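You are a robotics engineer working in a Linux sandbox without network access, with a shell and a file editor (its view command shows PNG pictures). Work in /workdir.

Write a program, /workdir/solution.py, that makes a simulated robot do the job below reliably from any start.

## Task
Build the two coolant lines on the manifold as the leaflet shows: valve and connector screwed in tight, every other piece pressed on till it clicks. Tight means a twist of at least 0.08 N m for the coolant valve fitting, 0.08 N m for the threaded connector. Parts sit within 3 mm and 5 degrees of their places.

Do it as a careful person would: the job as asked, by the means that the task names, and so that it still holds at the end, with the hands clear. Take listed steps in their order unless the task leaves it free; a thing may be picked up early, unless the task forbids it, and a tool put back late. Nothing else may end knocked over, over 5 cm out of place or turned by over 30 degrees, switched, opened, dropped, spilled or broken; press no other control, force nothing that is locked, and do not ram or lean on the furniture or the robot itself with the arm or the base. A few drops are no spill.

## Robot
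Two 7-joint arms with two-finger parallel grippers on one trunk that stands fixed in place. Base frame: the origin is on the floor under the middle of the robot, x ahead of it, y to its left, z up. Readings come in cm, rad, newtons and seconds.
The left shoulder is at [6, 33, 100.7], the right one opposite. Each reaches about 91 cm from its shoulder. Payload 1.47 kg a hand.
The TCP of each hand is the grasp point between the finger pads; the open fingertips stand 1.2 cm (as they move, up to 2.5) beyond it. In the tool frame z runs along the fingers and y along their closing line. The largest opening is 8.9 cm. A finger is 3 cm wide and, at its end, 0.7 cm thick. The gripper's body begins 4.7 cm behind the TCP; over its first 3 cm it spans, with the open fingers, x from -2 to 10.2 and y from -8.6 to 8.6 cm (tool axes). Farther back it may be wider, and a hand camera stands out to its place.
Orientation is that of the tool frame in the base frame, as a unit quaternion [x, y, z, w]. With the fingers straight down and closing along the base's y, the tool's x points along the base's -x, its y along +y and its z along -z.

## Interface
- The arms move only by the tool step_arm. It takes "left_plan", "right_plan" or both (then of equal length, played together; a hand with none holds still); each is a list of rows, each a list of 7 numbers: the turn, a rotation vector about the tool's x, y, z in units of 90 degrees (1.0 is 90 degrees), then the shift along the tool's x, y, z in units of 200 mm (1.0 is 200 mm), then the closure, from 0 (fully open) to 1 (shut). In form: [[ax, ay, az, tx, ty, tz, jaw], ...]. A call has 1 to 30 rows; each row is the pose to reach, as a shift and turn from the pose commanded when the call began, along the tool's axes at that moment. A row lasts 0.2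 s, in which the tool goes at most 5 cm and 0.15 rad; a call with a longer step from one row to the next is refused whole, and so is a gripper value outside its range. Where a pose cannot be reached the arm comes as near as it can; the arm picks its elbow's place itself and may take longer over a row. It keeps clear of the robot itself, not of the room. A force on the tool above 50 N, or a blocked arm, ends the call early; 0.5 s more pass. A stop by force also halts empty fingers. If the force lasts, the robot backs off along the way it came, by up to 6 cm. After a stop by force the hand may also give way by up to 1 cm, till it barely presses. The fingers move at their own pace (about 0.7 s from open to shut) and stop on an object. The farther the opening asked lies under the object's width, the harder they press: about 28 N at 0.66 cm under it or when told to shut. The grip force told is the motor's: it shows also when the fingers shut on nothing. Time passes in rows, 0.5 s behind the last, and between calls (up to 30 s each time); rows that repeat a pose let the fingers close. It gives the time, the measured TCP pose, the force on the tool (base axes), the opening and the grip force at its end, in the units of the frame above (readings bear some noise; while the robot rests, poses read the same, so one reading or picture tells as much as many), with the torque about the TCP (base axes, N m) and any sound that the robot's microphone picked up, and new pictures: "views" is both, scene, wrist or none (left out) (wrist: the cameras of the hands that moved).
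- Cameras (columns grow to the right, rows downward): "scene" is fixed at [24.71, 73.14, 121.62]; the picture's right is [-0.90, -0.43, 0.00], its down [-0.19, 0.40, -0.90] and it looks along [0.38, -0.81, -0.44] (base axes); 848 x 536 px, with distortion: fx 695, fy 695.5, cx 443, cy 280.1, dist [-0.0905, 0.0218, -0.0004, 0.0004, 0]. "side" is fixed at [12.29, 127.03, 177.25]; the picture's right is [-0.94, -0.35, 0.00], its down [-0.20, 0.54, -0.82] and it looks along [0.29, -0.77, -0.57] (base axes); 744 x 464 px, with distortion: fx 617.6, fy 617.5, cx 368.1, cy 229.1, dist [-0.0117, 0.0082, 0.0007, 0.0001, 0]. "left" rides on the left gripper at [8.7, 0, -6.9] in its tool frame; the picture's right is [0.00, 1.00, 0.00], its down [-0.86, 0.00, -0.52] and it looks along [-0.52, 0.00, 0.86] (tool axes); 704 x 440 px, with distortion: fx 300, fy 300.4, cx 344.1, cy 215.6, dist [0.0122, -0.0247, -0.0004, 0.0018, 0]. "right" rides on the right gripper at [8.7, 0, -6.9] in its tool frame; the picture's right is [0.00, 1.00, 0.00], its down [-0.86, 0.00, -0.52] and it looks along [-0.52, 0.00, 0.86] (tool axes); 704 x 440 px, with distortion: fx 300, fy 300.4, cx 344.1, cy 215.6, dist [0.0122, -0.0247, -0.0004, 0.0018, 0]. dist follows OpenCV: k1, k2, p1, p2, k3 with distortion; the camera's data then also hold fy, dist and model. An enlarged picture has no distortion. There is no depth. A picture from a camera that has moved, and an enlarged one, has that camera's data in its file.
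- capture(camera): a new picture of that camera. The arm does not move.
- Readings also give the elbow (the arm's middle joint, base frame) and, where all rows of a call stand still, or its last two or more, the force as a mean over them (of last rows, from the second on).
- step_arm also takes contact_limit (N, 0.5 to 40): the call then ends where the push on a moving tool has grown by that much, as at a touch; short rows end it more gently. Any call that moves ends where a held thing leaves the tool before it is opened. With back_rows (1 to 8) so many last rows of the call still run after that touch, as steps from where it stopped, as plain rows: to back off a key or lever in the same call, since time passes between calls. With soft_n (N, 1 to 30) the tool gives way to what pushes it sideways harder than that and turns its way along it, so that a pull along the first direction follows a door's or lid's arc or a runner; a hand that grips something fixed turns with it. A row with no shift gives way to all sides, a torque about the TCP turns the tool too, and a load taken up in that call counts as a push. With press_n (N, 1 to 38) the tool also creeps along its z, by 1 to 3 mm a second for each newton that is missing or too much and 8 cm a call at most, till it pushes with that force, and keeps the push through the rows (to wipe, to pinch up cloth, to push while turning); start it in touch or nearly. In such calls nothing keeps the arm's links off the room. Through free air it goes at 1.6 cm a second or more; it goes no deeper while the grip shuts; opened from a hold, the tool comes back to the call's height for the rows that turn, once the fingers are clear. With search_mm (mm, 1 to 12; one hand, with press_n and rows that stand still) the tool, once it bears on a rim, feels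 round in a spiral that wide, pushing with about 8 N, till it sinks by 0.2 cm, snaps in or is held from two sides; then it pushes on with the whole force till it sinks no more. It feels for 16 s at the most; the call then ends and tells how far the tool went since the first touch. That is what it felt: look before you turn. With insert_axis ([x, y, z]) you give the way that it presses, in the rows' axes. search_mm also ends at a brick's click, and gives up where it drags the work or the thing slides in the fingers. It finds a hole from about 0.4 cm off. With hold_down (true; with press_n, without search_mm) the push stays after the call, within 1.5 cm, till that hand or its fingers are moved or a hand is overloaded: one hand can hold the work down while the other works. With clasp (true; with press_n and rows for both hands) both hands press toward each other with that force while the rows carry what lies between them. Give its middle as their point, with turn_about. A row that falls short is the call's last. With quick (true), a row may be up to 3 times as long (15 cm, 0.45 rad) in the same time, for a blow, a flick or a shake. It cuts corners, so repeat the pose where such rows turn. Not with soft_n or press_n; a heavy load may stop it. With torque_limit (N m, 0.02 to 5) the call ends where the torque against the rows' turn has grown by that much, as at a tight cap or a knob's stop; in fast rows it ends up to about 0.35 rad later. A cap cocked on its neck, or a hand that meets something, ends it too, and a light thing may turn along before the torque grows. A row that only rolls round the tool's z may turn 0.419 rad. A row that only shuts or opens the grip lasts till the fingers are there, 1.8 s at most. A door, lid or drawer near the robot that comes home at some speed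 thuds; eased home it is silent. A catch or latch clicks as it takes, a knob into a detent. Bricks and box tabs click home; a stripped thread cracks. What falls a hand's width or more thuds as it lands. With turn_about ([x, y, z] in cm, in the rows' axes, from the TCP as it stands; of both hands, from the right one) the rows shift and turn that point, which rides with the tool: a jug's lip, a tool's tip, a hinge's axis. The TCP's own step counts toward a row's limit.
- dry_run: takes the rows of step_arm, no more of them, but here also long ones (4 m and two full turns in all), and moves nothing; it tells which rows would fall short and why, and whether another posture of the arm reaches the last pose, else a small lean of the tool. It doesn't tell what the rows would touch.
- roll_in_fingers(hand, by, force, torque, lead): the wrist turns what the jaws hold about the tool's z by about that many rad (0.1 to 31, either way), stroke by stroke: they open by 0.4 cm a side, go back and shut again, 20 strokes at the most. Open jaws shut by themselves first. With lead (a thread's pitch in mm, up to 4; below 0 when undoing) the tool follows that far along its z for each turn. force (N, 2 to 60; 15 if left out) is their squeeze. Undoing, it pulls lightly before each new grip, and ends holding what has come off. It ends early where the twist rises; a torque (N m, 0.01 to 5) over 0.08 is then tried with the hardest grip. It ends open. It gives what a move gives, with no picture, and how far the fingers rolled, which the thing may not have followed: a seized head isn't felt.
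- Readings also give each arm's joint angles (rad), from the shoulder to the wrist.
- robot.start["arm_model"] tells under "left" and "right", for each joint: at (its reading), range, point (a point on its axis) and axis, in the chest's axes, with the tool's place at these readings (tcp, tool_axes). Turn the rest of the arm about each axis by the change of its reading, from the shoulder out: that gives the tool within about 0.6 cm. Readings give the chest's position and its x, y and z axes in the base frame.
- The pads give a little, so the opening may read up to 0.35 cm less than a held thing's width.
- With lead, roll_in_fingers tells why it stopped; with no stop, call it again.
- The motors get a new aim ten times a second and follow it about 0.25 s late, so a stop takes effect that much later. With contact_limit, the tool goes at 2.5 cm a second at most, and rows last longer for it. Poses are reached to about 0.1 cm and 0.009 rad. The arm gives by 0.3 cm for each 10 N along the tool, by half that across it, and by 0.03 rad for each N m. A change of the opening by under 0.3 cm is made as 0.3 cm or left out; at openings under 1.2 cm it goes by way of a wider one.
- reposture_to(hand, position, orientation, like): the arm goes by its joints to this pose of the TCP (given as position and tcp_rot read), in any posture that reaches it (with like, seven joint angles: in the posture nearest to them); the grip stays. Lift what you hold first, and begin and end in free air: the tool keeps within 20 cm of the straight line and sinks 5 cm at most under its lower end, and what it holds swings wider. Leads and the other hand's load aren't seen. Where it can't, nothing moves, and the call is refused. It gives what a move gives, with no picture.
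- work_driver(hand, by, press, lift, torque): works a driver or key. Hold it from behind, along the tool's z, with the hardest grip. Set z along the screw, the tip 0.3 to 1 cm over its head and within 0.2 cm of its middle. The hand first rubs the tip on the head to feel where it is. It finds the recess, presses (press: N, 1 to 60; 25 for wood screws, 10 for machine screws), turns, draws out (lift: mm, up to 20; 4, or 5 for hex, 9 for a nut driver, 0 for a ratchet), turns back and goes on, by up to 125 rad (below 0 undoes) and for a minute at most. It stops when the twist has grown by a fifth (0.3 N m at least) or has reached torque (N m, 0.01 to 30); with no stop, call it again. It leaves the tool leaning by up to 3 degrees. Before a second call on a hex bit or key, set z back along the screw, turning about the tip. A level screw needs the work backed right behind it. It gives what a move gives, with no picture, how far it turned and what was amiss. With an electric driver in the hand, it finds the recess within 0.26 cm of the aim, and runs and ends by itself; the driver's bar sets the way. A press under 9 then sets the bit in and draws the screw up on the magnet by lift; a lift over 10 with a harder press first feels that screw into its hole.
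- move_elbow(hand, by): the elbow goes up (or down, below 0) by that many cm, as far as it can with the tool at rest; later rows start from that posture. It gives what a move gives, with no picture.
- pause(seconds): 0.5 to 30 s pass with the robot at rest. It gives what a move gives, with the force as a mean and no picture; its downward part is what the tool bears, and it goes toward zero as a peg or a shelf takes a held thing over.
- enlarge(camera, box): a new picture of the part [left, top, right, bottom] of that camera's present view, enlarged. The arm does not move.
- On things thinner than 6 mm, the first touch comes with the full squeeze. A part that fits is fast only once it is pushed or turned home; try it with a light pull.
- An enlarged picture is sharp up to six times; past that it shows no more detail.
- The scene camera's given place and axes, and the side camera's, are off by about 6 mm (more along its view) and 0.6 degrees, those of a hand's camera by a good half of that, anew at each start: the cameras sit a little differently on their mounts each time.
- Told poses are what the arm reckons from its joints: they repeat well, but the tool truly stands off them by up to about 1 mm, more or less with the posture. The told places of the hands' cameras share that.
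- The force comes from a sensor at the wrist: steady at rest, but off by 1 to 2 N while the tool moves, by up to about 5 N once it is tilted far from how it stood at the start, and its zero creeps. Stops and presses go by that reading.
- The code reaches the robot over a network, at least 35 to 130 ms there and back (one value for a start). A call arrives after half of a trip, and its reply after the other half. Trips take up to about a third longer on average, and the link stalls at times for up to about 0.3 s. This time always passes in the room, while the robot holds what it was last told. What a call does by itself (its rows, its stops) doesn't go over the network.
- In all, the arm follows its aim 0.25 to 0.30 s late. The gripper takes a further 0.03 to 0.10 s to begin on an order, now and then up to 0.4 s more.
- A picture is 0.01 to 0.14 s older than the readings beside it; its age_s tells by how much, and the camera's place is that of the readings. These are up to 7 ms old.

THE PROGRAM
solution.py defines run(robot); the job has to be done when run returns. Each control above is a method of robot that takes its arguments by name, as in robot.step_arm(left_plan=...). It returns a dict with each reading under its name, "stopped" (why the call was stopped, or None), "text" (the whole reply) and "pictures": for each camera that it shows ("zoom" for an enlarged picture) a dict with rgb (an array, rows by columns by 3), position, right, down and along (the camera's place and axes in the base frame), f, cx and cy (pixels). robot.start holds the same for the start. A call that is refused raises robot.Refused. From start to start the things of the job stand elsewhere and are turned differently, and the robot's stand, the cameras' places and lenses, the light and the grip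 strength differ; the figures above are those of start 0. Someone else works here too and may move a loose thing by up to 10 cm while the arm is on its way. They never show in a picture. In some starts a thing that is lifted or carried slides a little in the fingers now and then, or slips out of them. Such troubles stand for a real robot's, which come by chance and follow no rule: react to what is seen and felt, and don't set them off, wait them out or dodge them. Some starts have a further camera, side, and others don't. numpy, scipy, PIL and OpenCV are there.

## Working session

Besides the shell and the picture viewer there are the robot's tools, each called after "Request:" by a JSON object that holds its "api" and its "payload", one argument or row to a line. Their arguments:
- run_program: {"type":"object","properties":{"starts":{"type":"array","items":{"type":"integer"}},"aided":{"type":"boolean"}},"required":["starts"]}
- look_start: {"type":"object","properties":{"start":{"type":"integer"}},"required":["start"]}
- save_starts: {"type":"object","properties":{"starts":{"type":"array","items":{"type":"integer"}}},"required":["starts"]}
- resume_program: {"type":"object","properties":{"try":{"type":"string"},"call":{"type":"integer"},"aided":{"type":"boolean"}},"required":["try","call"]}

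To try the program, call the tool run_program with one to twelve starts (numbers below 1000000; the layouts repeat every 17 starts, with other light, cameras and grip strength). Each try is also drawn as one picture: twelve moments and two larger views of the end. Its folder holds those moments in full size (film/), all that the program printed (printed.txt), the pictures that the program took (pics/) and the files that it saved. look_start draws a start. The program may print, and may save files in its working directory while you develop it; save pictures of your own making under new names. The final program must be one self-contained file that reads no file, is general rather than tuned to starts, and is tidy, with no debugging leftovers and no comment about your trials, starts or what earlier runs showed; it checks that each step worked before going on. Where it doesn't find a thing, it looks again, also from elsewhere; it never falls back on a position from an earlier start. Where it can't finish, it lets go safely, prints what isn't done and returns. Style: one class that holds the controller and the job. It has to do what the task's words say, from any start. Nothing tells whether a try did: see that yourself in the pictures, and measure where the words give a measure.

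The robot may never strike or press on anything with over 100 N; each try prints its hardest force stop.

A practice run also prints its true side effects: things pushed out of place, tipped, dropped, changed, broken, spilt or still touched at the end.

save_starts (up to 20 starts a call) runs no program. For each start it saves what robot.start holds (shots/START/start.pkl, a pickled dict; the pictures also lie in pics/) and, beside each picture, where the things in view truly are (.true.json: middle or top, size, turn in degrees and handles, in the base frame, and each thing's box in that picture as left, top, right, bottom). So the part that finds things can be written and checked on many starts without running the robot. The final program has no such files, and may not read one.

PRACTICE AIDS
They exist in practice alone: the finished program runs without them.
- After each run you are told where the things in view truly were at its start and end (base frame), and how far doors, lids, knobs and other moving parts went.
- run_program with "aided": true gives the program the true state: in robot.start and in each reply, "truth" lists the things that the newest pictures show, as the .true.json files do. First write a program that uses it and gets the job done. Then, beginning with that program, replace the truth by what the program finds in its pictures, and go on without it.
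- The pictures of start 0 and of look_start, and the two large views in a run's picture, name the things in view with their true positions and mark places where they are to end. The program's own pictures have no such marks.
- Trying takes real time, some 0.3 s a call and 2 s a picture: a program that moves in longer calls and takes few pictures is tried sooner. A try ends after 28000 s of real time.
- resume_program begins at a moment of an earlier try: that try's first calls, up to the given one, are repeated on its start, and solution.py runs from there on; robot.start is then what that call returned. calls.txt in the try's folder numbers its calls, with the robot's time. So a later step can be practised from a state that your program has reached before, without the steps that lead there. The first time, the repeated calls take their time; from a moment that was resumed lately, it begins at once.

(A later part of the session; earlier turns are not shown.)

View /workdir/v/a.png

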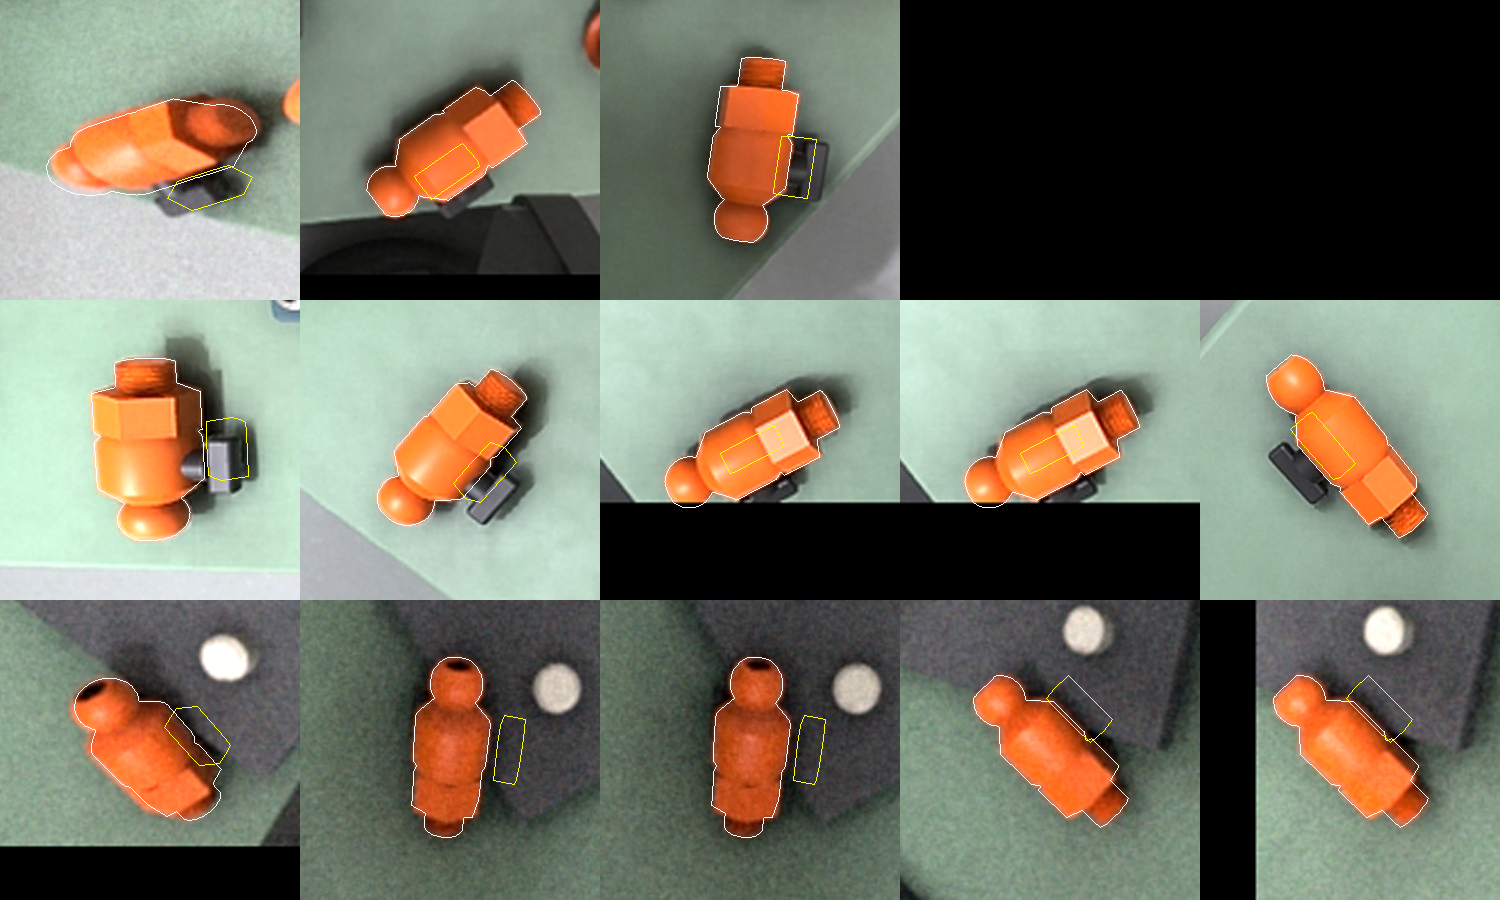

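```bash
cd /workdir && wc -l src/*.py && cat src/a_core.py src/b_view.py
```

```text
  198 src/a_core.py
  175 src/b_view.py
   49 src/c_parts.py
  216 src/d_fit.py
   52 src/e_map.py
  206 src/g_class.py
  896 total
"""Builds the two coolant lines on the manifold.

Lengths are in cm and poses are 4 x 4 matrices in the robot's base frame. The bench frame has its origin on
the bench top under the middle of the manifold, x toward the inlet (the back) and y toward the valve's port.
A part's frame has its origin in the middle of its foot, z toward its top and x along its wide side.
"""
from functools import lru_cache
from itertools import product
from types import SimpleNamespace as Record

import cv2
import numpy as np
from scipy.optimize import least_squares
from scipy.spatial.transform import Rotation

X, Y, Z = np.eye(3)
HANDS = ("left", "right")


# ---------------------------------------------------------------- geometry

def unit(v):
    v = np.asarray(v, float)
    return v / np.maximum(np.linalg.norm(v, axis=-1, keepdims=True), 1e-9)


def length(v):
    return np.linalg.norm(v, axis=-1)


def rot_y(angle):
    c, s, o = np.cos(angle), np.sin(angle), np.zeros_like(angle, float)
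    return np.stack([c, o, s, o, o + 1, o, -s, o, c], -1).reshape(np.shape(angle) + (3, 3))


def rot_z(angle):
    c, s, o = np.cos(angle), np.sin(angle), np.zeros_like(angle, float)
    return np.stack([c, -s, o, s, c, o, o, o, o + 1], -1).reshape(np.shape(angle) + (3, 3))


def rot(vector):
    return Rotation.from_rotvec(vector).as_matrix()


def rot_vector(matrix):
    return Rotation.from_matrix(matrix).as_rotvec()


def pose(turn=np.eye(3), place=(0, 0, 0)):
    turn, place = np.asarray(turn, float), np.asarray(place, float)
    out = np.zeros(np.broadcast_shapes(turn.shape[:-2], place.shape[:-1]) + (4, 4))
    out[..., :3, :3], out[..., :3, 3], out[..., 3, 3] = turn, place, 1
    return out


def shifted(frame, shift):
    return pose(frame[..., :3, :3], frame[..., :3, 3] + shift)


def turned(frame, turn, pivot):
    return pose(turn @ frame[:3, :3], pivot + turn @ (frame[:3, 3] - pivot))


def inverse(frame):
    return np.linalg.inv(frame)


def carry(frame, points):
    """Points given in a frame (or in each of a stack of frames), in the frame's parent."""
    points = np.asarray(points, float)
    origin = frame[..., :3, 3] if points.ndim == 1 else frame[..., None, :3, 3]
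    return points @ np.swapaxes(frame[..., :3, :3], -1, -2) + origin


def angle_between(a, b):
    return np.arccos(np.clip((unit(a) * unit(b)).sum(-1), -1, 1))


def box_points(low, high, step):
    """Points on the faces of a box."""
    ticks = [np.linspace(a, b, int(np.ceil((b - a) / step)) + 1) for a, b in zip(low, high)]
    grid = np.stack(np.meshgrid(*ticks), -1).reshape(-1, 3)
    return grid[(np.isclose(grid, low) | np.isclose(grid, high)).any(1)]


# ---------------------------------------------------------------- the arms and hands

WIDEST = 8.9
PAD_HALF, PAD_LENGTH, PAD_THICK = 1.5, 4.0, 0.7
CAMERA = pose(np.array([[0, 1, 0], [-0.856, 0, -0.517], [-0.517, 0, 0.856]]).T, (8.7, 0, -6.9))
TOOL_DOWN = np.diag([1.0, -1.0, -1.0])
ARM_RADIUS = 6.5
PLATFORM_FRONT, PLATFORM_TOP = 22.0, 75.0


def fingertip(opening):
    """How far the fingertips stand beyond the TCP."""
    return float(np.interp(opening, [0, 3.2, 4.4, 5.5, 7.2, 8.9], [2.45, 2.45, 2.33, 2.15, 1.77, 1.2]))


@lru_cache(maxsize=None)
def hand_points(opening):
    """Points on the fingers and on the rest of the hand, in the tool frame."""
    side, tip = opening / 2, fingertip(opening)
    finger = np.vstack([box_points((-PAD_HALF, side, tip - PAD_LENGTH), (PAD_HALF, side + PAD_THICK, tip), 0.5),
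                        box_points((-0.9, side + 0.9, tip - PAD_LENGTH), (0.9, side + 1.25, tip - 0.9), 0.6)])
    joints = [(side + 0.3, -4.7), (side + 0.3, tip - 4.5), (side + 1.5, tip - 4.4), (side + 4.8, tip - 6.8),
              (side + 4.4, tip - 9)]
    link = np.array([(x, y, z) for a, b in zip(joints, joints[1:]) for y, z in np.linspace(a, b, 4)
                     for x in (-1.2, 0, 1.2)])
    body = np.vstack([link, link * [1, -1, 1], box_points((-2.4, -5.2, -8), (2.4, 5.2, -4.7), 1.7),
                      box_points((-3.7, -5.2, -15), (3.7, 5.2, -9), 2.1), box_points((-5.8, -2, -12), (-3, 2, -8.2), 2),
                      box_points((7.2, -1.6, -10.1), (11, 1.6, -6.3), 1.9), np.linspace((4, 0, -12), (7, 0, -9.5), 3)])
    return np.vstack([finger, finger * [1, -1, 1]]), body


def arm_geometry(start, hand):
    """The arm's links, found by turning the told joints back to zero."""
    model, chest = start["arm_model"][hand], pose(np.array(start["chest axes"]).T, start["chest position"])
    frame, points, axes = chest, [], []
    for reading, point, axis in zip(model["at"], np.array(model["point"]), unit(model["axis"])):
        points.append(carry(frame, point))
        axes.append(frame[:3, :3] @ axis)
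        frame = frame @ turned(pose(), rot(-reading * axis), point)
    tool = frame @ pose(np.array(model["tool_axes"]).T, model["tcp"])
    upper, fore = (points[3] - points[0]) * [1, 0, 1], (points[5] - points[3]) * [1, 0, 1]
    return Record(shoulder=points[0], upper=upper, fore=fore, last=(tool[:3, 3] - points[5]) * [1, 0, 1],
                  sign=np.sign([axis[2 - i % 2] for i, axis in enumerate(axes)]), tool=np.round(tool[:3, :3]),
                  straight=np.arctan2(upper[0], upper[2]) - np.arctan2(fore[0], fore[2]),
                  limits=np.array(model["range"]).T)


def forward(arm, joints):
    """The tool's pose and the centres of balls that cover the arm (the elbow first), for each set of joints."""
    q = np.moveaxis(np.asarray(joints, float) * arm.sign, -1, 0)
    upper = rot_z(q[0]) @ rot_y(q[1]) @ rot_z(q[2])
    fore = upper @ rot_y(q[3])
    last = fore @ rot_z(q[4]) @ rot_y(q[5])
    elbow = arm.shoulder + upper @ arm.upper
    wrist = elbow + fore @ arm.fore
    balls = [elbow] + [elbow + fore @ (arm.fore * [1, 1, share]) for share in (0.2, 0.45, 0.7, 0.85, 1)]
    balls += [wrist + last @ (arm.last * [1, 1, share]) for share in (0, 0.25)]
    return pose(last @ rot_z(q[6]) @ arm.tool, wrist + last @ arm.last), np.stack(balls, -2)


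def postures(arm, tool):
    """Joint sets that put the tool at a pose, in closed form for a range of angles of the last joint."""
    q7 = np.linspace(-2.9, 2.9, 117)
    last = tool[:3, :3] @ arm.tool.T @ rot_z(-q7)
    span = tool[:3, 3] - last @ arm.last - arm.shoulder
    a, b = length(arm.upper), length(arm.fore)
    cosine = (length(span) ** 2 - a * a - b * b) / (2 * a * b)
    q4 = arm.straight + np.arccos(np.clip(cosine, -1, 1))
    folded = arm.upper + rot_y(q4) @ arm.fore
    slant, span = np.arctan2(folded[:, 0], folded[:, 2]), unit(span)
    along = (last[:, :, 1] * span).sum(1)
    across = unit(last[:, :, 1] - along[:, None] * span)
    swivel = -along / np.tan(q4 - slant) / np.sqrt(np.maximum(1 - along ** 2, 1e-9))
    ok = (abs(cosine) < 0.96) & (abs(swivel) < 1)
    q7, last, q4, slant, span, across, swivel = (v[ok] for v in (q7, last, q4, slant, span, across, swivel[:, None]))
    found = []
    for side, flip in product((1, -1), (1, -1)):
        normal = swivel * across + side * np.sqrt(1 - swivel ** 2) * np.cross(span, across)
        upper = np.stack([normal, np.cross(span, normal), span], -1) @ rot_y(-slant)
        wrist = np.swapaxes(upper @ rot_y(q4), 1, 2) @ last
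        found.append(np.stack([np.arctan2(flip * upper[:, 1, 2], flip * upper[:, 0, 2]),
                               flip * np.arccos(np.clip(upper[:, 2, 2], -1, 1)),
                               np.arctan2(flip * upper[:, 2, 1], -flip * upper[:, 2, 0]), q4,
                               np.arctan2(-wrist[:, 0, 1], wrist[:, 1, 1]),
                               np.arctan2(-wrist[:, 2, 0], wrist[:, 2, 2]), q7], -1))
    joints = np.concatenate(found) * arm.sign
    return joints[((joints > arm.limits[0] + 0.14) & (joints < arm.limits[1] - 0.14)).all(1)]


def strain(arm, joints):
    """How awkward postures are: twisted, near a joint's end or stretched out."""
    room = np.minimum(joints - arm.limits[0], arm.limits[1] - joints)
    bend = joints[..., 3] * arm.sign[3] - arm.straight
    return (5 * (np.maximum(0, 0.6 - room) ** 2).sum(-1) + 8 * np.maximum(0, 0.75 - bend) ** 2
            + joints ** 2 @ [0, 0, 0.5, 0, 0.3, 0, 0.04])


def steer(arm, joints, tools):
    """Joint sets near the given ones that come as near to the tool poses as they can."""
    joints = np.array(joints, float)
    for _ in range(8):
        now = forward(arm, joints[:, None] + np.vstack([np.zeros(7), 1e-4 * np.eye(7)]))[0]
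        turn = tools[:, None, :3, :3] @ np.swapaxes(now[..., :3, :3], -1, -2)
        miss = np.concatenate([(tools[:, None, :3, 3] - now[..., :3, 3]) / 15,
                               rot_vector(turn.reshape(-1, 3, 3)).reshape(-1, 8, 3)], -1)
        slope = (miss[:, :1] - miss[:, 1:]) / 1e-4
        step = (slope @ np.linalg.solve(np.swapaxes(slope, 1, 2) @ slope + 0.01 * np.eye(6), miss[:, 0, :, None]))[..., 0]
        joints += step * np.minimum(1, 0.25 / (abs(step).max(1, keepdims=True) + 1e-9))
        joints = np.clip(joints, arm.limits[0] + 0.1, arm.limits[1] - 0.1)
        joints[:, 3] = arm.sign[3] * np.maximum(joints[:, 3] * arm.sign[3], arm.straight + 0.25)
    return joints


# ---------------------------------------------------------------- pictures

def white_of(rgb):
    """The camera's colour cast and brightness, from the grey of floor and walls and the green of the bench."""
    pixels = cv2.GaussianBlur(rgb.astype(np.float32), (0, 0), 1.5)[::4, ::4].reshape(-1, 3)
    pixels, white = pixels[pixels.mean(1) > 50], np.ones(3)
    for tolerance in (0.25, 0.12, 0.06, 0.06):
        seen = pixels / white
        grey = pixels[np.ptp(seen, axis=1) < tolerance * seen.mean(1)]
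        white = np.median(grey / grey.mean(1, keepdims=True), 0) if len(grey) else white
    seen = pixels / white
    bench = seen[is_bench(seen), 1]
    return white * np.median(bench if len(bench) else seen[:, 1]) / 100


def is_bench(rgb):
    r, g, b = np.moveaxis(rgb, -1, 0)
    return (g > 1.075 * r) & (g > 1.055 * b) & (g < 1.4 * r)


def is_teal(rgb):
    r, g, b = np.moveaxis(rgb, -1, 0)
    return (b > 1.2 * r) & (g > 1.1 * r) & (b > g) & (b < 1.35 * g)


def is_grey(rgb, darkest, lightest):
    light = rgb.mean(-1)
    return (np.ptp(rgb, axis=-1) < 0.1 * light + 3) & (light > darkest) & (light < lightest) & ~is_bench(rgb)


def project(view, points):
    seen = carry(view.from_base, points)
    return view.centre + view.focal * seen[..., :2] / np.maximum(seen[..., 2:], 0.5)


def rays(view, pixels):
    """Directions in the base frame, with a depth of one."""
    flat = (np.asarray(pixels, float) - view.centre) / view.focal
    return np.concatenate([flat, np.ones_like(flat[..., :1])], -1) @ view.from_base[:3, :3]


def on_level(view, pixels, height):
    ray = rays(view, pixels)
    return view.eye + ray * (height - view.eye[2]) / np.minimum(ray[..., 2:], -1e-3)


def sample(view, image, points):
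    """An image's values where a grid of points appears in it; zero outside."""
    at = project(view, points).astype(np.float32)
    return cv2.remap(np.asarray(image, np.float32), at[..., 0], at[..., 1], cv2.INTER_LINEAR)


def mounted(view, mount):
    """Sets a view's camera from its told pose and the mount's error: a turn, a shift and a zoom."""
    camera = view.told @ pose(rot(mount[:3]), mount[3:6])
    view.eye, view.from_base, view.focal = camera[:3, 3], inverse(camera), view.told_focal * (1 + mount[6])
    return view


def make_view(picture, white, mount, opening):
    rgb, focal, centre = picture["rgb"], picture["f"], np.array([picture["cx"], picture["cy"]])
    if "dist" in picture:
        lens = np.array([[focal, 0, centre[0]], [0, focal, centre[1]], [0, 0, 1]])
        rgb = cv2.undistort(rgb, lens, np.array(picture["dist"], float))
    axes = rot(rot_vector(np.array([picture["right"], picture["down"], picture["along"]]).T))
    view = mounted(Record(rgb=(rgb / white).astype(np.float32), told=pose(axes, picture["position"]),
                          told_focal=focal, centre=centre, paints={}), mount)
    view.soft = cv2.GaussianBlur(view.rgb, (0, 0), 0.9)
    hidden = np.zeros(rgb.shape[:2], np.uint8)
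    side, tip = opening / 2, fingertip(opening)
    for sign in (1, -1):
        for low, high in (((-1.8, side - 0.25, tip - 4.5), (1.8, side + 1.5, tip + 0.3)),
                          ((-1.8, side - 0.25, -5), (1.8, side + 3.5, tip - 3.7))):
            corners = carry(view.told @ inverse(CAMERA), np.array(list(product(*zip(low, high)))) * [1, sign, 1])
            cv2.fillConvexPoly(hidden, cv2.convexHull(project(view, corners).astype(np.int32)), 1)
    view.open = hidden == 0
    return view


# ---------------------------------------------------------------- the manifold

BASE_HALF, BASE_TOP = (3.5, 7.0), 1.2
BLOCK_HALF, BLOCK_TOP = (1.7, 5.5), 3.6
INLET_REACH = 3.9
PORTS, PORT_RADIUS = np.array([(0, 3.6, BLOCK_TOP), (0, -3.6, BLOCK_TOP)]), 0.68
SCREWS = np.array([(x, y, 1.25) for x in (-2.7, 2.7) for y in (-6.1, 6.1)])


def find_manifold(views, near=None):
    """The bench frame that best shows a steel block on a teal base on the green bench, and how well it does.

    With a frame given as near, that one is only made more exact.
    """
    def outline(half, height):
        points = box_points((-half[0], -half[1], -9), (half[0], half[1], 9), 1.5)
        return points[points[:, 2] == 0] + height * Z

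    marks = [box_points((-1.3, -5.1, BLOCK_TOP), (1.3, 5.1, BLOCK_TOP), 1.5), outline((3.0, 6.6), BASE_TOP),
             outline((4.4, 7.9), 0)]
    maps = [[cv2.GaussianBlur((mask & view.open).astype(np.float32), (0, 0), 1)
             for mask in (is_grey(view.soft, 85, 300), is_teal(view.soft), is_bench(view.soft))] for view in views]

    def best_of(frames):
        score = 1.0
        for i, points in enumerate(marks):
            points = carry(frames, points)
            score = score * (sum(sample(view, images[i], points).mean(1) for view, images in zip(views, maps))
                             / (sum(sample(view, view.open, points).mean(1) for view in views) + 0.3)) ** (1 / 3)
        return score.max(), frames[score.argmax()]

    found = [] if near is None else [best_of(near[None])]
    for view, (steel, teal, _) in zip(views, maps if near is None else ()):
        spots = np.argwhere((steel[::3, ::3] > 0.8) & (cv2.blur(teal, (41, 41))[::3, ::3] > 0.12))[:, ::-1] * 3
        spots = spots[::len(spots) // 200 + 1]
        for height in np.arange(61, 90, 4.0) if len(spots) else ():
            places = on_level(view, spots, height + BLOCK_TOP) - BLOCK_TOP * Z
            headings = np.arctan2(places[:, 1], places[:, 0]) + np.radians(np.arange(-80, 81, 10))[:, None]
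            found.append(best_of(pose(rot_z(headings), places).reshape(-1, 4, 4)))
    if not found:
        return None, 0.0
    score, best = max(found, key=lambda entry: entry[0])
    steps = np.array(list(product(range(-2, 3), range(-2, 3), range(-2, 3), (-1, 0, 1))))
    for size in (1.6, 0.8, 0.4, 0.2):
        score, best = best_of(pose(rot_z(0.07 * size * steps[:, 3]) @ best[:3, :3], best[:3, 3] + size * steps[:, :3]))
    return best, score


def find_marks(view, bench, reach):
    """The manifold's screws and ports in a view, as pairs of a bench-frame point and a pixel."""
    step = 0.035
    ticks = step * np.arange(-int((reach + 0.9) / step), int((reach + 0.9) / step) + 1)
    patch = np.stack(np.meshgrid(ticks, ticks, [0.0]), -1)[:, :, 0]
    radius = np.hypot(*np.meshgrid(*[step * np.arange(-24, 25)] * 2))
    screw = np.interp(radius, [0.19, 0.25, 0.42, 0.48], [-0.5, 1, 1, 0])[7:-7, 7:-7].astype(np.float32)
    rim = np.exp(-((radius - PORT_RADIUS) / 0.05) ** 2).astype(np.float32)
    marks = []
    for point in np.vstack([SCREWS, PORTS]):
        grid = carry(bench, point + patch)
        image = sample(view, view.rgb.mean(-1), grid)
        if point[2] == BLOCK_TOP:
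            image = cv2.GaussianBlur(image, (0, 0), 0.8)
            image = np.minimum(np.hypot(*np.gradient(image)), 4).astype(np.float32)
        template = rim if point[2] == BLOCK_TOP else screw
        match = cv2.matchTemplate(image, template, cv2.TM_CCOEFF_NORMED)
        _, best, _, (column, row) = cv2.minMaxLoc(match)
        place = grid[row + len(template) // 2, column + len(template) // 2]
        if best > (0.4 if point[2] == BLOCK_TOP else 0.72) and sample(view, view.open, place[None, None])[0, 0] > 0.9:
            marks.append((point, project(view, place)))
    return marks


def calibrate(views, bench):
    """The bench frame and the error of the camera's mount that agree with all views, and how many marks do."""
    def unpack(values):
        return bench @ pose(rot_z(values[3]), values[:3]), values[4:]

    def misses(values, marks):
        frame, mount = unpack(values)
        out = []
        for view, seen in zip(views, marks):
            mounted(view, mount)
            for point, pixel in seen:
                point = carry(frame, point)
                out.append((project(view, point) - pixel) * length(point - view.eye) / view.focal)
        return np.concatenate([*out, mount * [3, 3, 3, 0.1, 0.1, 0.1, 5]])

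    values = np.zeros(11)
    for reach in (1.4, 0.4):
        marks = [find_marks(view, unpack(values)[0], reach) for view in views]
        for scale in (0.3, 0.05):
            values = least_squares(misses, values, args=(marks,), loss="cauchy", f_scale=scale, x_scale="jac").x
        left = length(misses(values, marks)[:-7].reshape(-1, 2))
    return *unpack(values), int((left < 0.12).sum())
```

```bash
cd /workdir && cat src/c_parts.py src/d_fit.py
```

```text
# ---------------------------------------------------------------- the parts

def lathe(profile, sides=28, at=0.0):
    angles = np.arange(sides) * 2 * np.pi / sides
    return np.array([(at + r * np.cos(a), r * np.sin(a), z) for z, r in profile for a in angles])


def ball(top, at=0.0):
    return lathe([(top - 0.6 + 0.75 * np.sin(a), 0.75 * np.cos(a)) for a in np.linspace(-0.927, 0.927, 9)], 20, at)


def tube(begin, end):
    knob = lathe([(0.56 * np.sin(a), 0.56 * np.cos(a)) for a in np.linspace(-1.2, 1.2, 5)], 12)[:, [0, 2, 1]]
    return np.vstack([knob + (begin[0], 0, begin[1]), knob + (end[0], 0, end[1])])


def hose(beads):
    return [piece + 1.7 * i * Z for i in range(beads) for piece in (lathe([(0, 1), (0.82, 1), (1.58, 0.46)]), ball(2.6))]


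def make_shape(name, colour, pieces, waist, lie=90, wide=False, extra=np.zeros((0, 3))):
    """A part as convex pieces. The waist is the stretch of its length at which it is widest, where pads hold it."""
    points = np.vstack(pieces)
    ends, height = np.cumsum([len(piece) for piece in pieces]), points[:, 2].max()
    return Record(name=name, colour=colour, points=points, pieces=list(zip([0, *ends], ends)), height=height,
                  middle=height / 2 * Z, radius=length(points - height / 2 * Z).max(), waist=waist, wide=wide,
                  lie=np.radians(lie), solid=np.vstack([points, extra]))


THREAD = [lathe([(0, 0.61), (0.9, 0.61)]), lathe([(0.9, 1.1), (2.1, 1.1)], 6)]
HANDLE = box_points((-0.35, -2.1, 2.15), (0.35, -1.45, 3.95), 0.35)
MOUTH = [lathe([(3.08, 0.3), (3.6, 0.26)], 12, at) for at in (-1.42, 1.42)]
FORK = [piece for s in (1, -1) for piece in (tube((0, 1.54), (1.88 * s, 2.28)), tube((2 * s, 2.47), (2 * s, 3.3)), ball(4.5, 2 * s))]
VALVE = make_shape("valve", "orange", THREAD + [lathe([(2.1, 0.92), (2.38, 1.1), (3.67, 1.1), (4.24, 0.59)]), ball(5.4)],
                   (2.4, 3.6), extra=HANDLE)
CONNECTOR = make_shape("connector", "orange", THREAD + [lathe([(2.1, 0.59), (2.6, 0.59)]), ball(3.6)], (0.9, 2.1))
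SHORT_HOSE = make_shape("short hose", "blue", hose(2), (0.0, 2.5))
LONG_HOSE = make_shape("long hose", "blue", hose(4), (0.0, 5.9))
BRANCH = make_shape("branch", "orange", [lathe([(0, 1), (0.9, 1), (1.5, 0.62)])] + FORK, (3.8, 4.0), 95, True)
ROUND_NOZZLE = make_shape("round nozzle", "orange", [lathe([(0, 1), (0.8, 1), (3.2, 0.36)])], (0.0, 0.8), 106)
FLAT_NOZZLE = make_shape("flat nozzle", "orange", [lathe([(0, 1.02), (0.86, 0.99)]), np.vstack([lathe([(0.86, 0.93)]), *MOUTH])],
                         (3.1, 3.6), 105, True)


def lying(shape, heading):
    """The turn of a part that lies on its side with its top toward a heading."""
    return rot_z(heading + np.pi / 2) @ rot(shape.lie * X)


# ---------------------------------------------------------------- fitting parts to their outlines

def paint(view, colour):
    """Where a view shows orange or blue plastic, and points along that area's outline."""
    if colour not in view.paints:
        r, g, b = np.moveaxis(view.soft, -1, 0)
        if colour == "orange":
            strength, pure = r - 1.15 * g, (g < 0.6 * r) & (b < 0.5 * r) & (r > 30)
        else:
            strength, pure = b - 1.15 * r, (r < 0.52 * b) & (g < 0.75 * b) & (b > 25)
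        near = disc(3)
        level = cv2.GaussianBlur(cv2.dilate(strength, near) + cv2.erode(strength, near), (0, 0), 1.5) / 2
        pure = cv2.morphologyEx(pure.astype(np.uint8), cv2.MORPH_OPEN, disc(1))
        mask = (cv2.erode(pure, disc(2)) > 0) | (cv2.dilate(pure, disc(2)) > 0) & (strength > level)
        mask = cv2.GaussianBlur(mask.astype(np.float32), (0, 0), 1.0)
        loops = cv2.findContours((mask > 0.5).astype(np.uint8), cv2.RETR_LIST, cv2.CHAIN_APPROX_NONE)[0]
        loops = [loop[:, 0] for loop in loops if len(loop) > 30] + [np.zeros((0, 2), int)]
        stride = max(1, int(view.focal / 250))
        steps = np.concatenate([length(np.roll(loop, -stride, 0) - loop)[::stride] for loop in loops])
        x, y = np.concatenate([loop[::stride] for loop in loops]).T
        slope = np.stack(np.gradient(mask)[::-1], -1)[y, x]
        normals = -unit(slope)
        pixels = np.stack([x, y], -1) + normals * ((mask[y, x] - 0.5) / np.maximum(length(slope), 0.2))[:, None]
        whole = cv2.erode(view.open.astype(np.uint8), disc(3), borderValue=0)[y, x] > 0
        view.paints[colour] = Record(mask=mask, pixels=pixels[whole], normals=normals[whole], steps=steps[whole])
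    return view.paints[colour]


def hulls(shape, flat):
    """For each convex piece of a shape, the indices of the projected points on its outline."""
    flat = flat.astype(np.float32)
    return [cv2.convexHull(flat[low:high], returnPoints=False)[:, 0] + low for low, high in shape.pieces]


def silhouette(shape, flat, size):
    image = np.zeros(size, np.uint8)
    for hull in hulls(shape, flat):
        cv2.fillConvexPoly(image, np.round(flat[hull] * 16).astype(np.int32), 1, shift=4)
    return image


def gaps(shape, frame, view, pixels):
    """How far pixels lie outside a posed shape's outline, in cm; with the outline's points and normals there."""
    points = carry(frame, shape.points)
    flat = project(view, points)
    loops = hulls(shape, flat)
    first, second = np.concatenate(loops), np.concatenate([np.append(loop[1:], loop[0]) for loop in loops])
    sizes = [len(loop) for loop in loops]
    edges = flat[second] - flat[first]
    normals = unit(edges[:, ::-1] * [1, -1])
    beyond = pixels @ normals.T - (flat[first] * normals).sum(1)
    piece = np.maximum.reduceat(beyond, np.cumsum([0] + sizes[:-1]), axis=1).argmin(1)
    edge = np.where(np.repeat(np.arange(len(sizes)), sizes) == piece[:, None], beyond, -np.inf).argmax(1)
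    share = np.clip(((pixels - flat[first[edge]]) * edges[edge]).sum(1) / ((edges[edge] ** 2).sum(1) + 1e-9), 0, 1)
    spots = points[first[edge]] + share[:, None] * (points[second[edge]] - points[first[edge]])
    scale = carry(view.from_base, spots)[:, 2] / view.focal
    return Record(gap=beyond[np.arange(len(edge)), edge] * scale, spots=spots, normals=normals[edge], scale=scale)


def evidence(shape, frame, views, others=(), reach=1.0):
    """The outline points of each view that lie near a posed shape and that other parts do not account for."""
    found = []
    middle = carry(frame, shape.middle)
    for view in views:
        seen, depth = paint(view, shape.colour), carry(view.from_base, middle)[2]
        near = np.flatnonzero(length(seen.pixels - project(view, middle)) * depth < 1.3 * (shape.radius + reach) * view.focal)
        if len(near):
            near = near[gaps(shape, frame, view, seen.pixels[near]).gap < reach]
        for other in others:
            if len(near) and length(other.frame[:3, 3] - middle) < 14:
                near = near[gaps(other.shape, other.frame, view, seen.pixels[near]).gap > 0.1]
        if len(near) > 10:
            thin = len(near) // 160 + 1
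            near = near[::thin]
            found.append(Record(view=view, pixels=seen.pixels[near], normals=seen.normals[near],
                                steps=seen.steps[near] * thin))
    return found


def fit(shape, frame, found, spreads=(0.5, 0.4, 0.3, 0.2, 0.15, 0.1, 0.07, 0.07), hold=None):
    """Moves a shape onto outline points. Hold gives rows that a step from the first pose should keep at zero."""
    moved = np.zeros(6)
    for spread in spreads:
        middle = carry(frame, shape.middle)
        left, right = np.diag([0.05] * 3 + [0.15] * 3), np.zeros(6)
        if hold is not None:
            left, right = left + hold.T @ hold, -hold.T @ hold @ moved
        for seen in found:
            view, at = seen.view, gaps(shape, frame, seen.view, seen.pixels)
            tilt = (at.normals * (seen.pixels - view.centre)).sum(1, keepdims=True) / view.focal
            push = np.hstack([at.normals, -tilt]) @ view.from_base[:3, :3]
            rows = np.hstack([push, np.cross(at.spots - middle, push)])
            weight = (seen.steps * at.scale * np.maximum(0, (at.normals * seen.normals).sum(1)) ** 2
                      / (1 + (at.gap / spread) ** 2) ** 2 * 0.1 / (0.05 + at.scale))
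            left, right = left + rows.T @ (rows * weight[:, None]), right + rows.T @ (weight * at.gap)
        step = np.linalg.solve(left, right)
        step /= max(1, length(step[:3]) / 0.7, length(step[3:]) / 0.3)
        frame, moved = shifted(turned(frame, rot(step[3:]), middle), step[:3]), moved + step
    return frame


def agreement(shape, frame, found):
    """The share of a posed shape's outline that the views confirm, less the outline that they show inside it."""
    shares = []
    for seen in found:
        view, at = seen.view, gaps(shape, frame, seen.view, seen.pixels)
        flat = project(view, carry(frame, shape.points))
        zoom = 60 / np.ptp(flat, axis=0).max()
        image = silhouette(shape, (flat - flat.min(0)) * zoom + 2, (65, 65))
        loop = max(cv2.findContours(image, cv2.RETR_EXTERNAL, cv2.CHAIN_APPROX_NONE)[0], key=len)[:, 0]
        visible = cv2.remap(view.open.astype(np.float32), *((loop - 2) / zoom + flat.min(0)).T[:, None].astype(np.float32), 0).mean()
        slack = 0.045 + 0.35 * at.scale
        along = np.exp(-(at.gap / slack) ** 2 / 2) * ((at.normals * seen.normals).sum(1) > 0.6)
        inside = np.clip(-at.gap / slack / 2 - 1, 0, 1)
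        if visible > 0.6:
            shares.append(seen.steps @ (along - 0.4 * inside) * zoom / cv2.arcLength(loop, True) / visible)
    return float(np.mean(sorted(shares)[-3:])) if shares else 0.0


def turn_to_handle(frame, views):
    """A valve's frame, rolled about its axis to where the views show the black handle."""
    rolls = np.radians(np.arange(0, 360, 3))
    frames = frame @ pose(rot_z(rolls))
    points = carry(frames, HANDLE)
    score = 0
    for view in views:
        dark = np.clip((46 - view.soft.max(-1)) / 14, -1, 1) * (1 - paint(view, "orange").mask) * view.open
        score = score + sample(view, dark, points).mean(1) * min(1, view.focal / length(view.eye - frame[:3, 3]) / 30)
    near = np.cos(rolls - rolls[score.argmax()]) > 0.8
    weight = near * np.maximum(0, score - score.max() + 0.12 * np.ptp(score) + 1e-6)
    return frame @ pose(rot_z(np.angle(weight @ np.exp(1j * rolls))))


def refine(part, views, others, reach=0.5, hold=None):
    """Fits a part anew to the views, and tells how well they agree with it."""
    for spreads in ((reach, reach / 2, 0.2, 0.15), (0.15, 0.1, 0.07, 0.07, 0.05)):
        found = evidence(part.shape, part.frame, views, others, max(0.4, spreads[0]))
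        part.frame = fit(part.shape, part.frame, found, spreads, hold)
    if part.shape is VALVE:
        part.frame = turn_to_handle(part.frame, views)
    return agreement(part.shape, part.frame, found)


def unexplained(view, colour, parts):
    mask = paint(view, colour).mask.copy()
    for part in parts:
        flat = project(view, carry(part.frame, part.shape.points))
        if abs(flat).max() < 5000:
            mask[cv2.dilate(silhouette(part.shape, flat, mask.shape), disc(2)) > 0] = 0
    return mask


def guesses(shapes, view, mask, middle, radius):
    """Likely poses of shapes within one patch of colour, from sliding their outlines over it."""
    step = 0.15
    sight = unit(middle - view.eye)
    across = unit(np.cross(sight, view.from_base[0, :3]))
    axes = np.array([across, np.cross(sight, across)])
    ticks = step * np.arange(-int((radius + 2) / step), int((radius + 2) / step) + 1)
    plane = middle + np.stack(np.meshgrid(ticks, ticks), -1) @ axes
    patch, out = sample(view, mask, plane), []
    for shape in shapes:
        half, ranked = int(shape.radius / step) + 5, []
        turns = [lying(shape, heading) for heading in np.radians(np.arange(0, 360, 10))]
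        turns += [rot_z(heading) @ flip for flip in (np.eye(3), TOOL_DOWN)
                  for heading in np.radians(np.arange(0, 180, 20 if shape.wide else 180))]
        for turn in turns:
            image = silhouette(shape, (shape.points - shape.middle) @ turn.T @ axes.T / step + half, (2 * half + 1,) * 2)
            inner, outer = image - 0.7 * cv2.erode(image, disc(2)), cv2.dilate(image, disc(2)) - image
            match = cv2.filter2D(patch, -1, inner / inner.sum() - outer / outer.sum(), borderType=cv2.BORDER_CONSTANT)
            _, score, _, (column, row) = cv2.minMaxLoc(match)
            ranked.append((score, turn, plane[row, column]))
        kept = []
        for score, turn, place in sorted(ranked, key=lambda entry: -entry[0]):
            if score > 0.33 and len(kept) < 3 and all(angle_between(turn[:, 2], old[:, 2]) > 0.6 for old in kept):
                kept.append(turn)
                height = middle[2] + abs(turn[2, 2]) * max(0, shape.height / 2 - 1.3)
                out.append(Record(shape=shape, frame=pose(turn, on_level(view, project(view, place), height) - turn @ shape.middle)))
    return out


def find_parts(views, bench, area, wanted, known):
    """Finds the wanted shapes among the orange and blue patches on an area of the bench."""
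    wanted, found = list(wanted), []
    level = carry(bench, FLOOR + 1.3 * Z)
    visible = [sample(view, view.open, level) for view in views]
    for colour, _ in product(("orange", "blue"), range(3)):
        shapes = list({shape.name: shape for shape in wanted if shape.colour == colour}.values())
        masks = [unexplained(view, colour, known + found) for view in views] if shapes else []
        painted = sum(sample(view, mask, level) * seen for view, mask, seen in zip(views, masks, visible))
        patches = cv2.morphologyEx((area & (painted > 0.3 * sum(visible) + 0.2)).astype(np.uint8), cv2.MORPH_OPEN, disc(2))
        count, labels = cv2.connectedComponents(cv2.dilate(patches, disc(2)))
        options = []
        for cells in (labels == label for label in range(1, count)):
            middle = level[cells].mean(0)
            steep = [seen[cells].mean() ** 2 * unit(view.eye - middle)[2] for view, seen in zip(views, visible)]
            best = int(np.argmax(steep))
            options += guesses(shapes, views[best], masks[best], middle, length(level[cells] - middle).max())
        for option in options:
            seen = evidence(option.shape, option.frame, views, known + found)
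            option.frame = fit(option.shape, option.frame, seen)
            option.score = agreement(option.shape, option.frame, seen)
        while options:
            options = [option for option in options if option.score > 0.42 and option.shape.name in [s.name for s in wanted]
                       and -0.7 < carry(inverse(bench) @ option.frame, option.shape.points)[:, 2].min() < BLOCK_TOP + 0.6]
            if options:
                best = options.pop(int(np.argmax([(o.score - 0.35) * o.shape.radius ** 0.5 for o in options])))
                best.score = refine(best, views, known + found, 0.3)
                wanted.pop([shape.name for shape in wanted].index(best.shape.name))
                found.append(best)
            for option in options:
                if length(option.frame[:3, 3] - best.frame[:3, 3]) < 12:
                    option.score = agreement(option.shape, option.frame, evidence(option.shape, option.frame, views, known + found))
    return found
```

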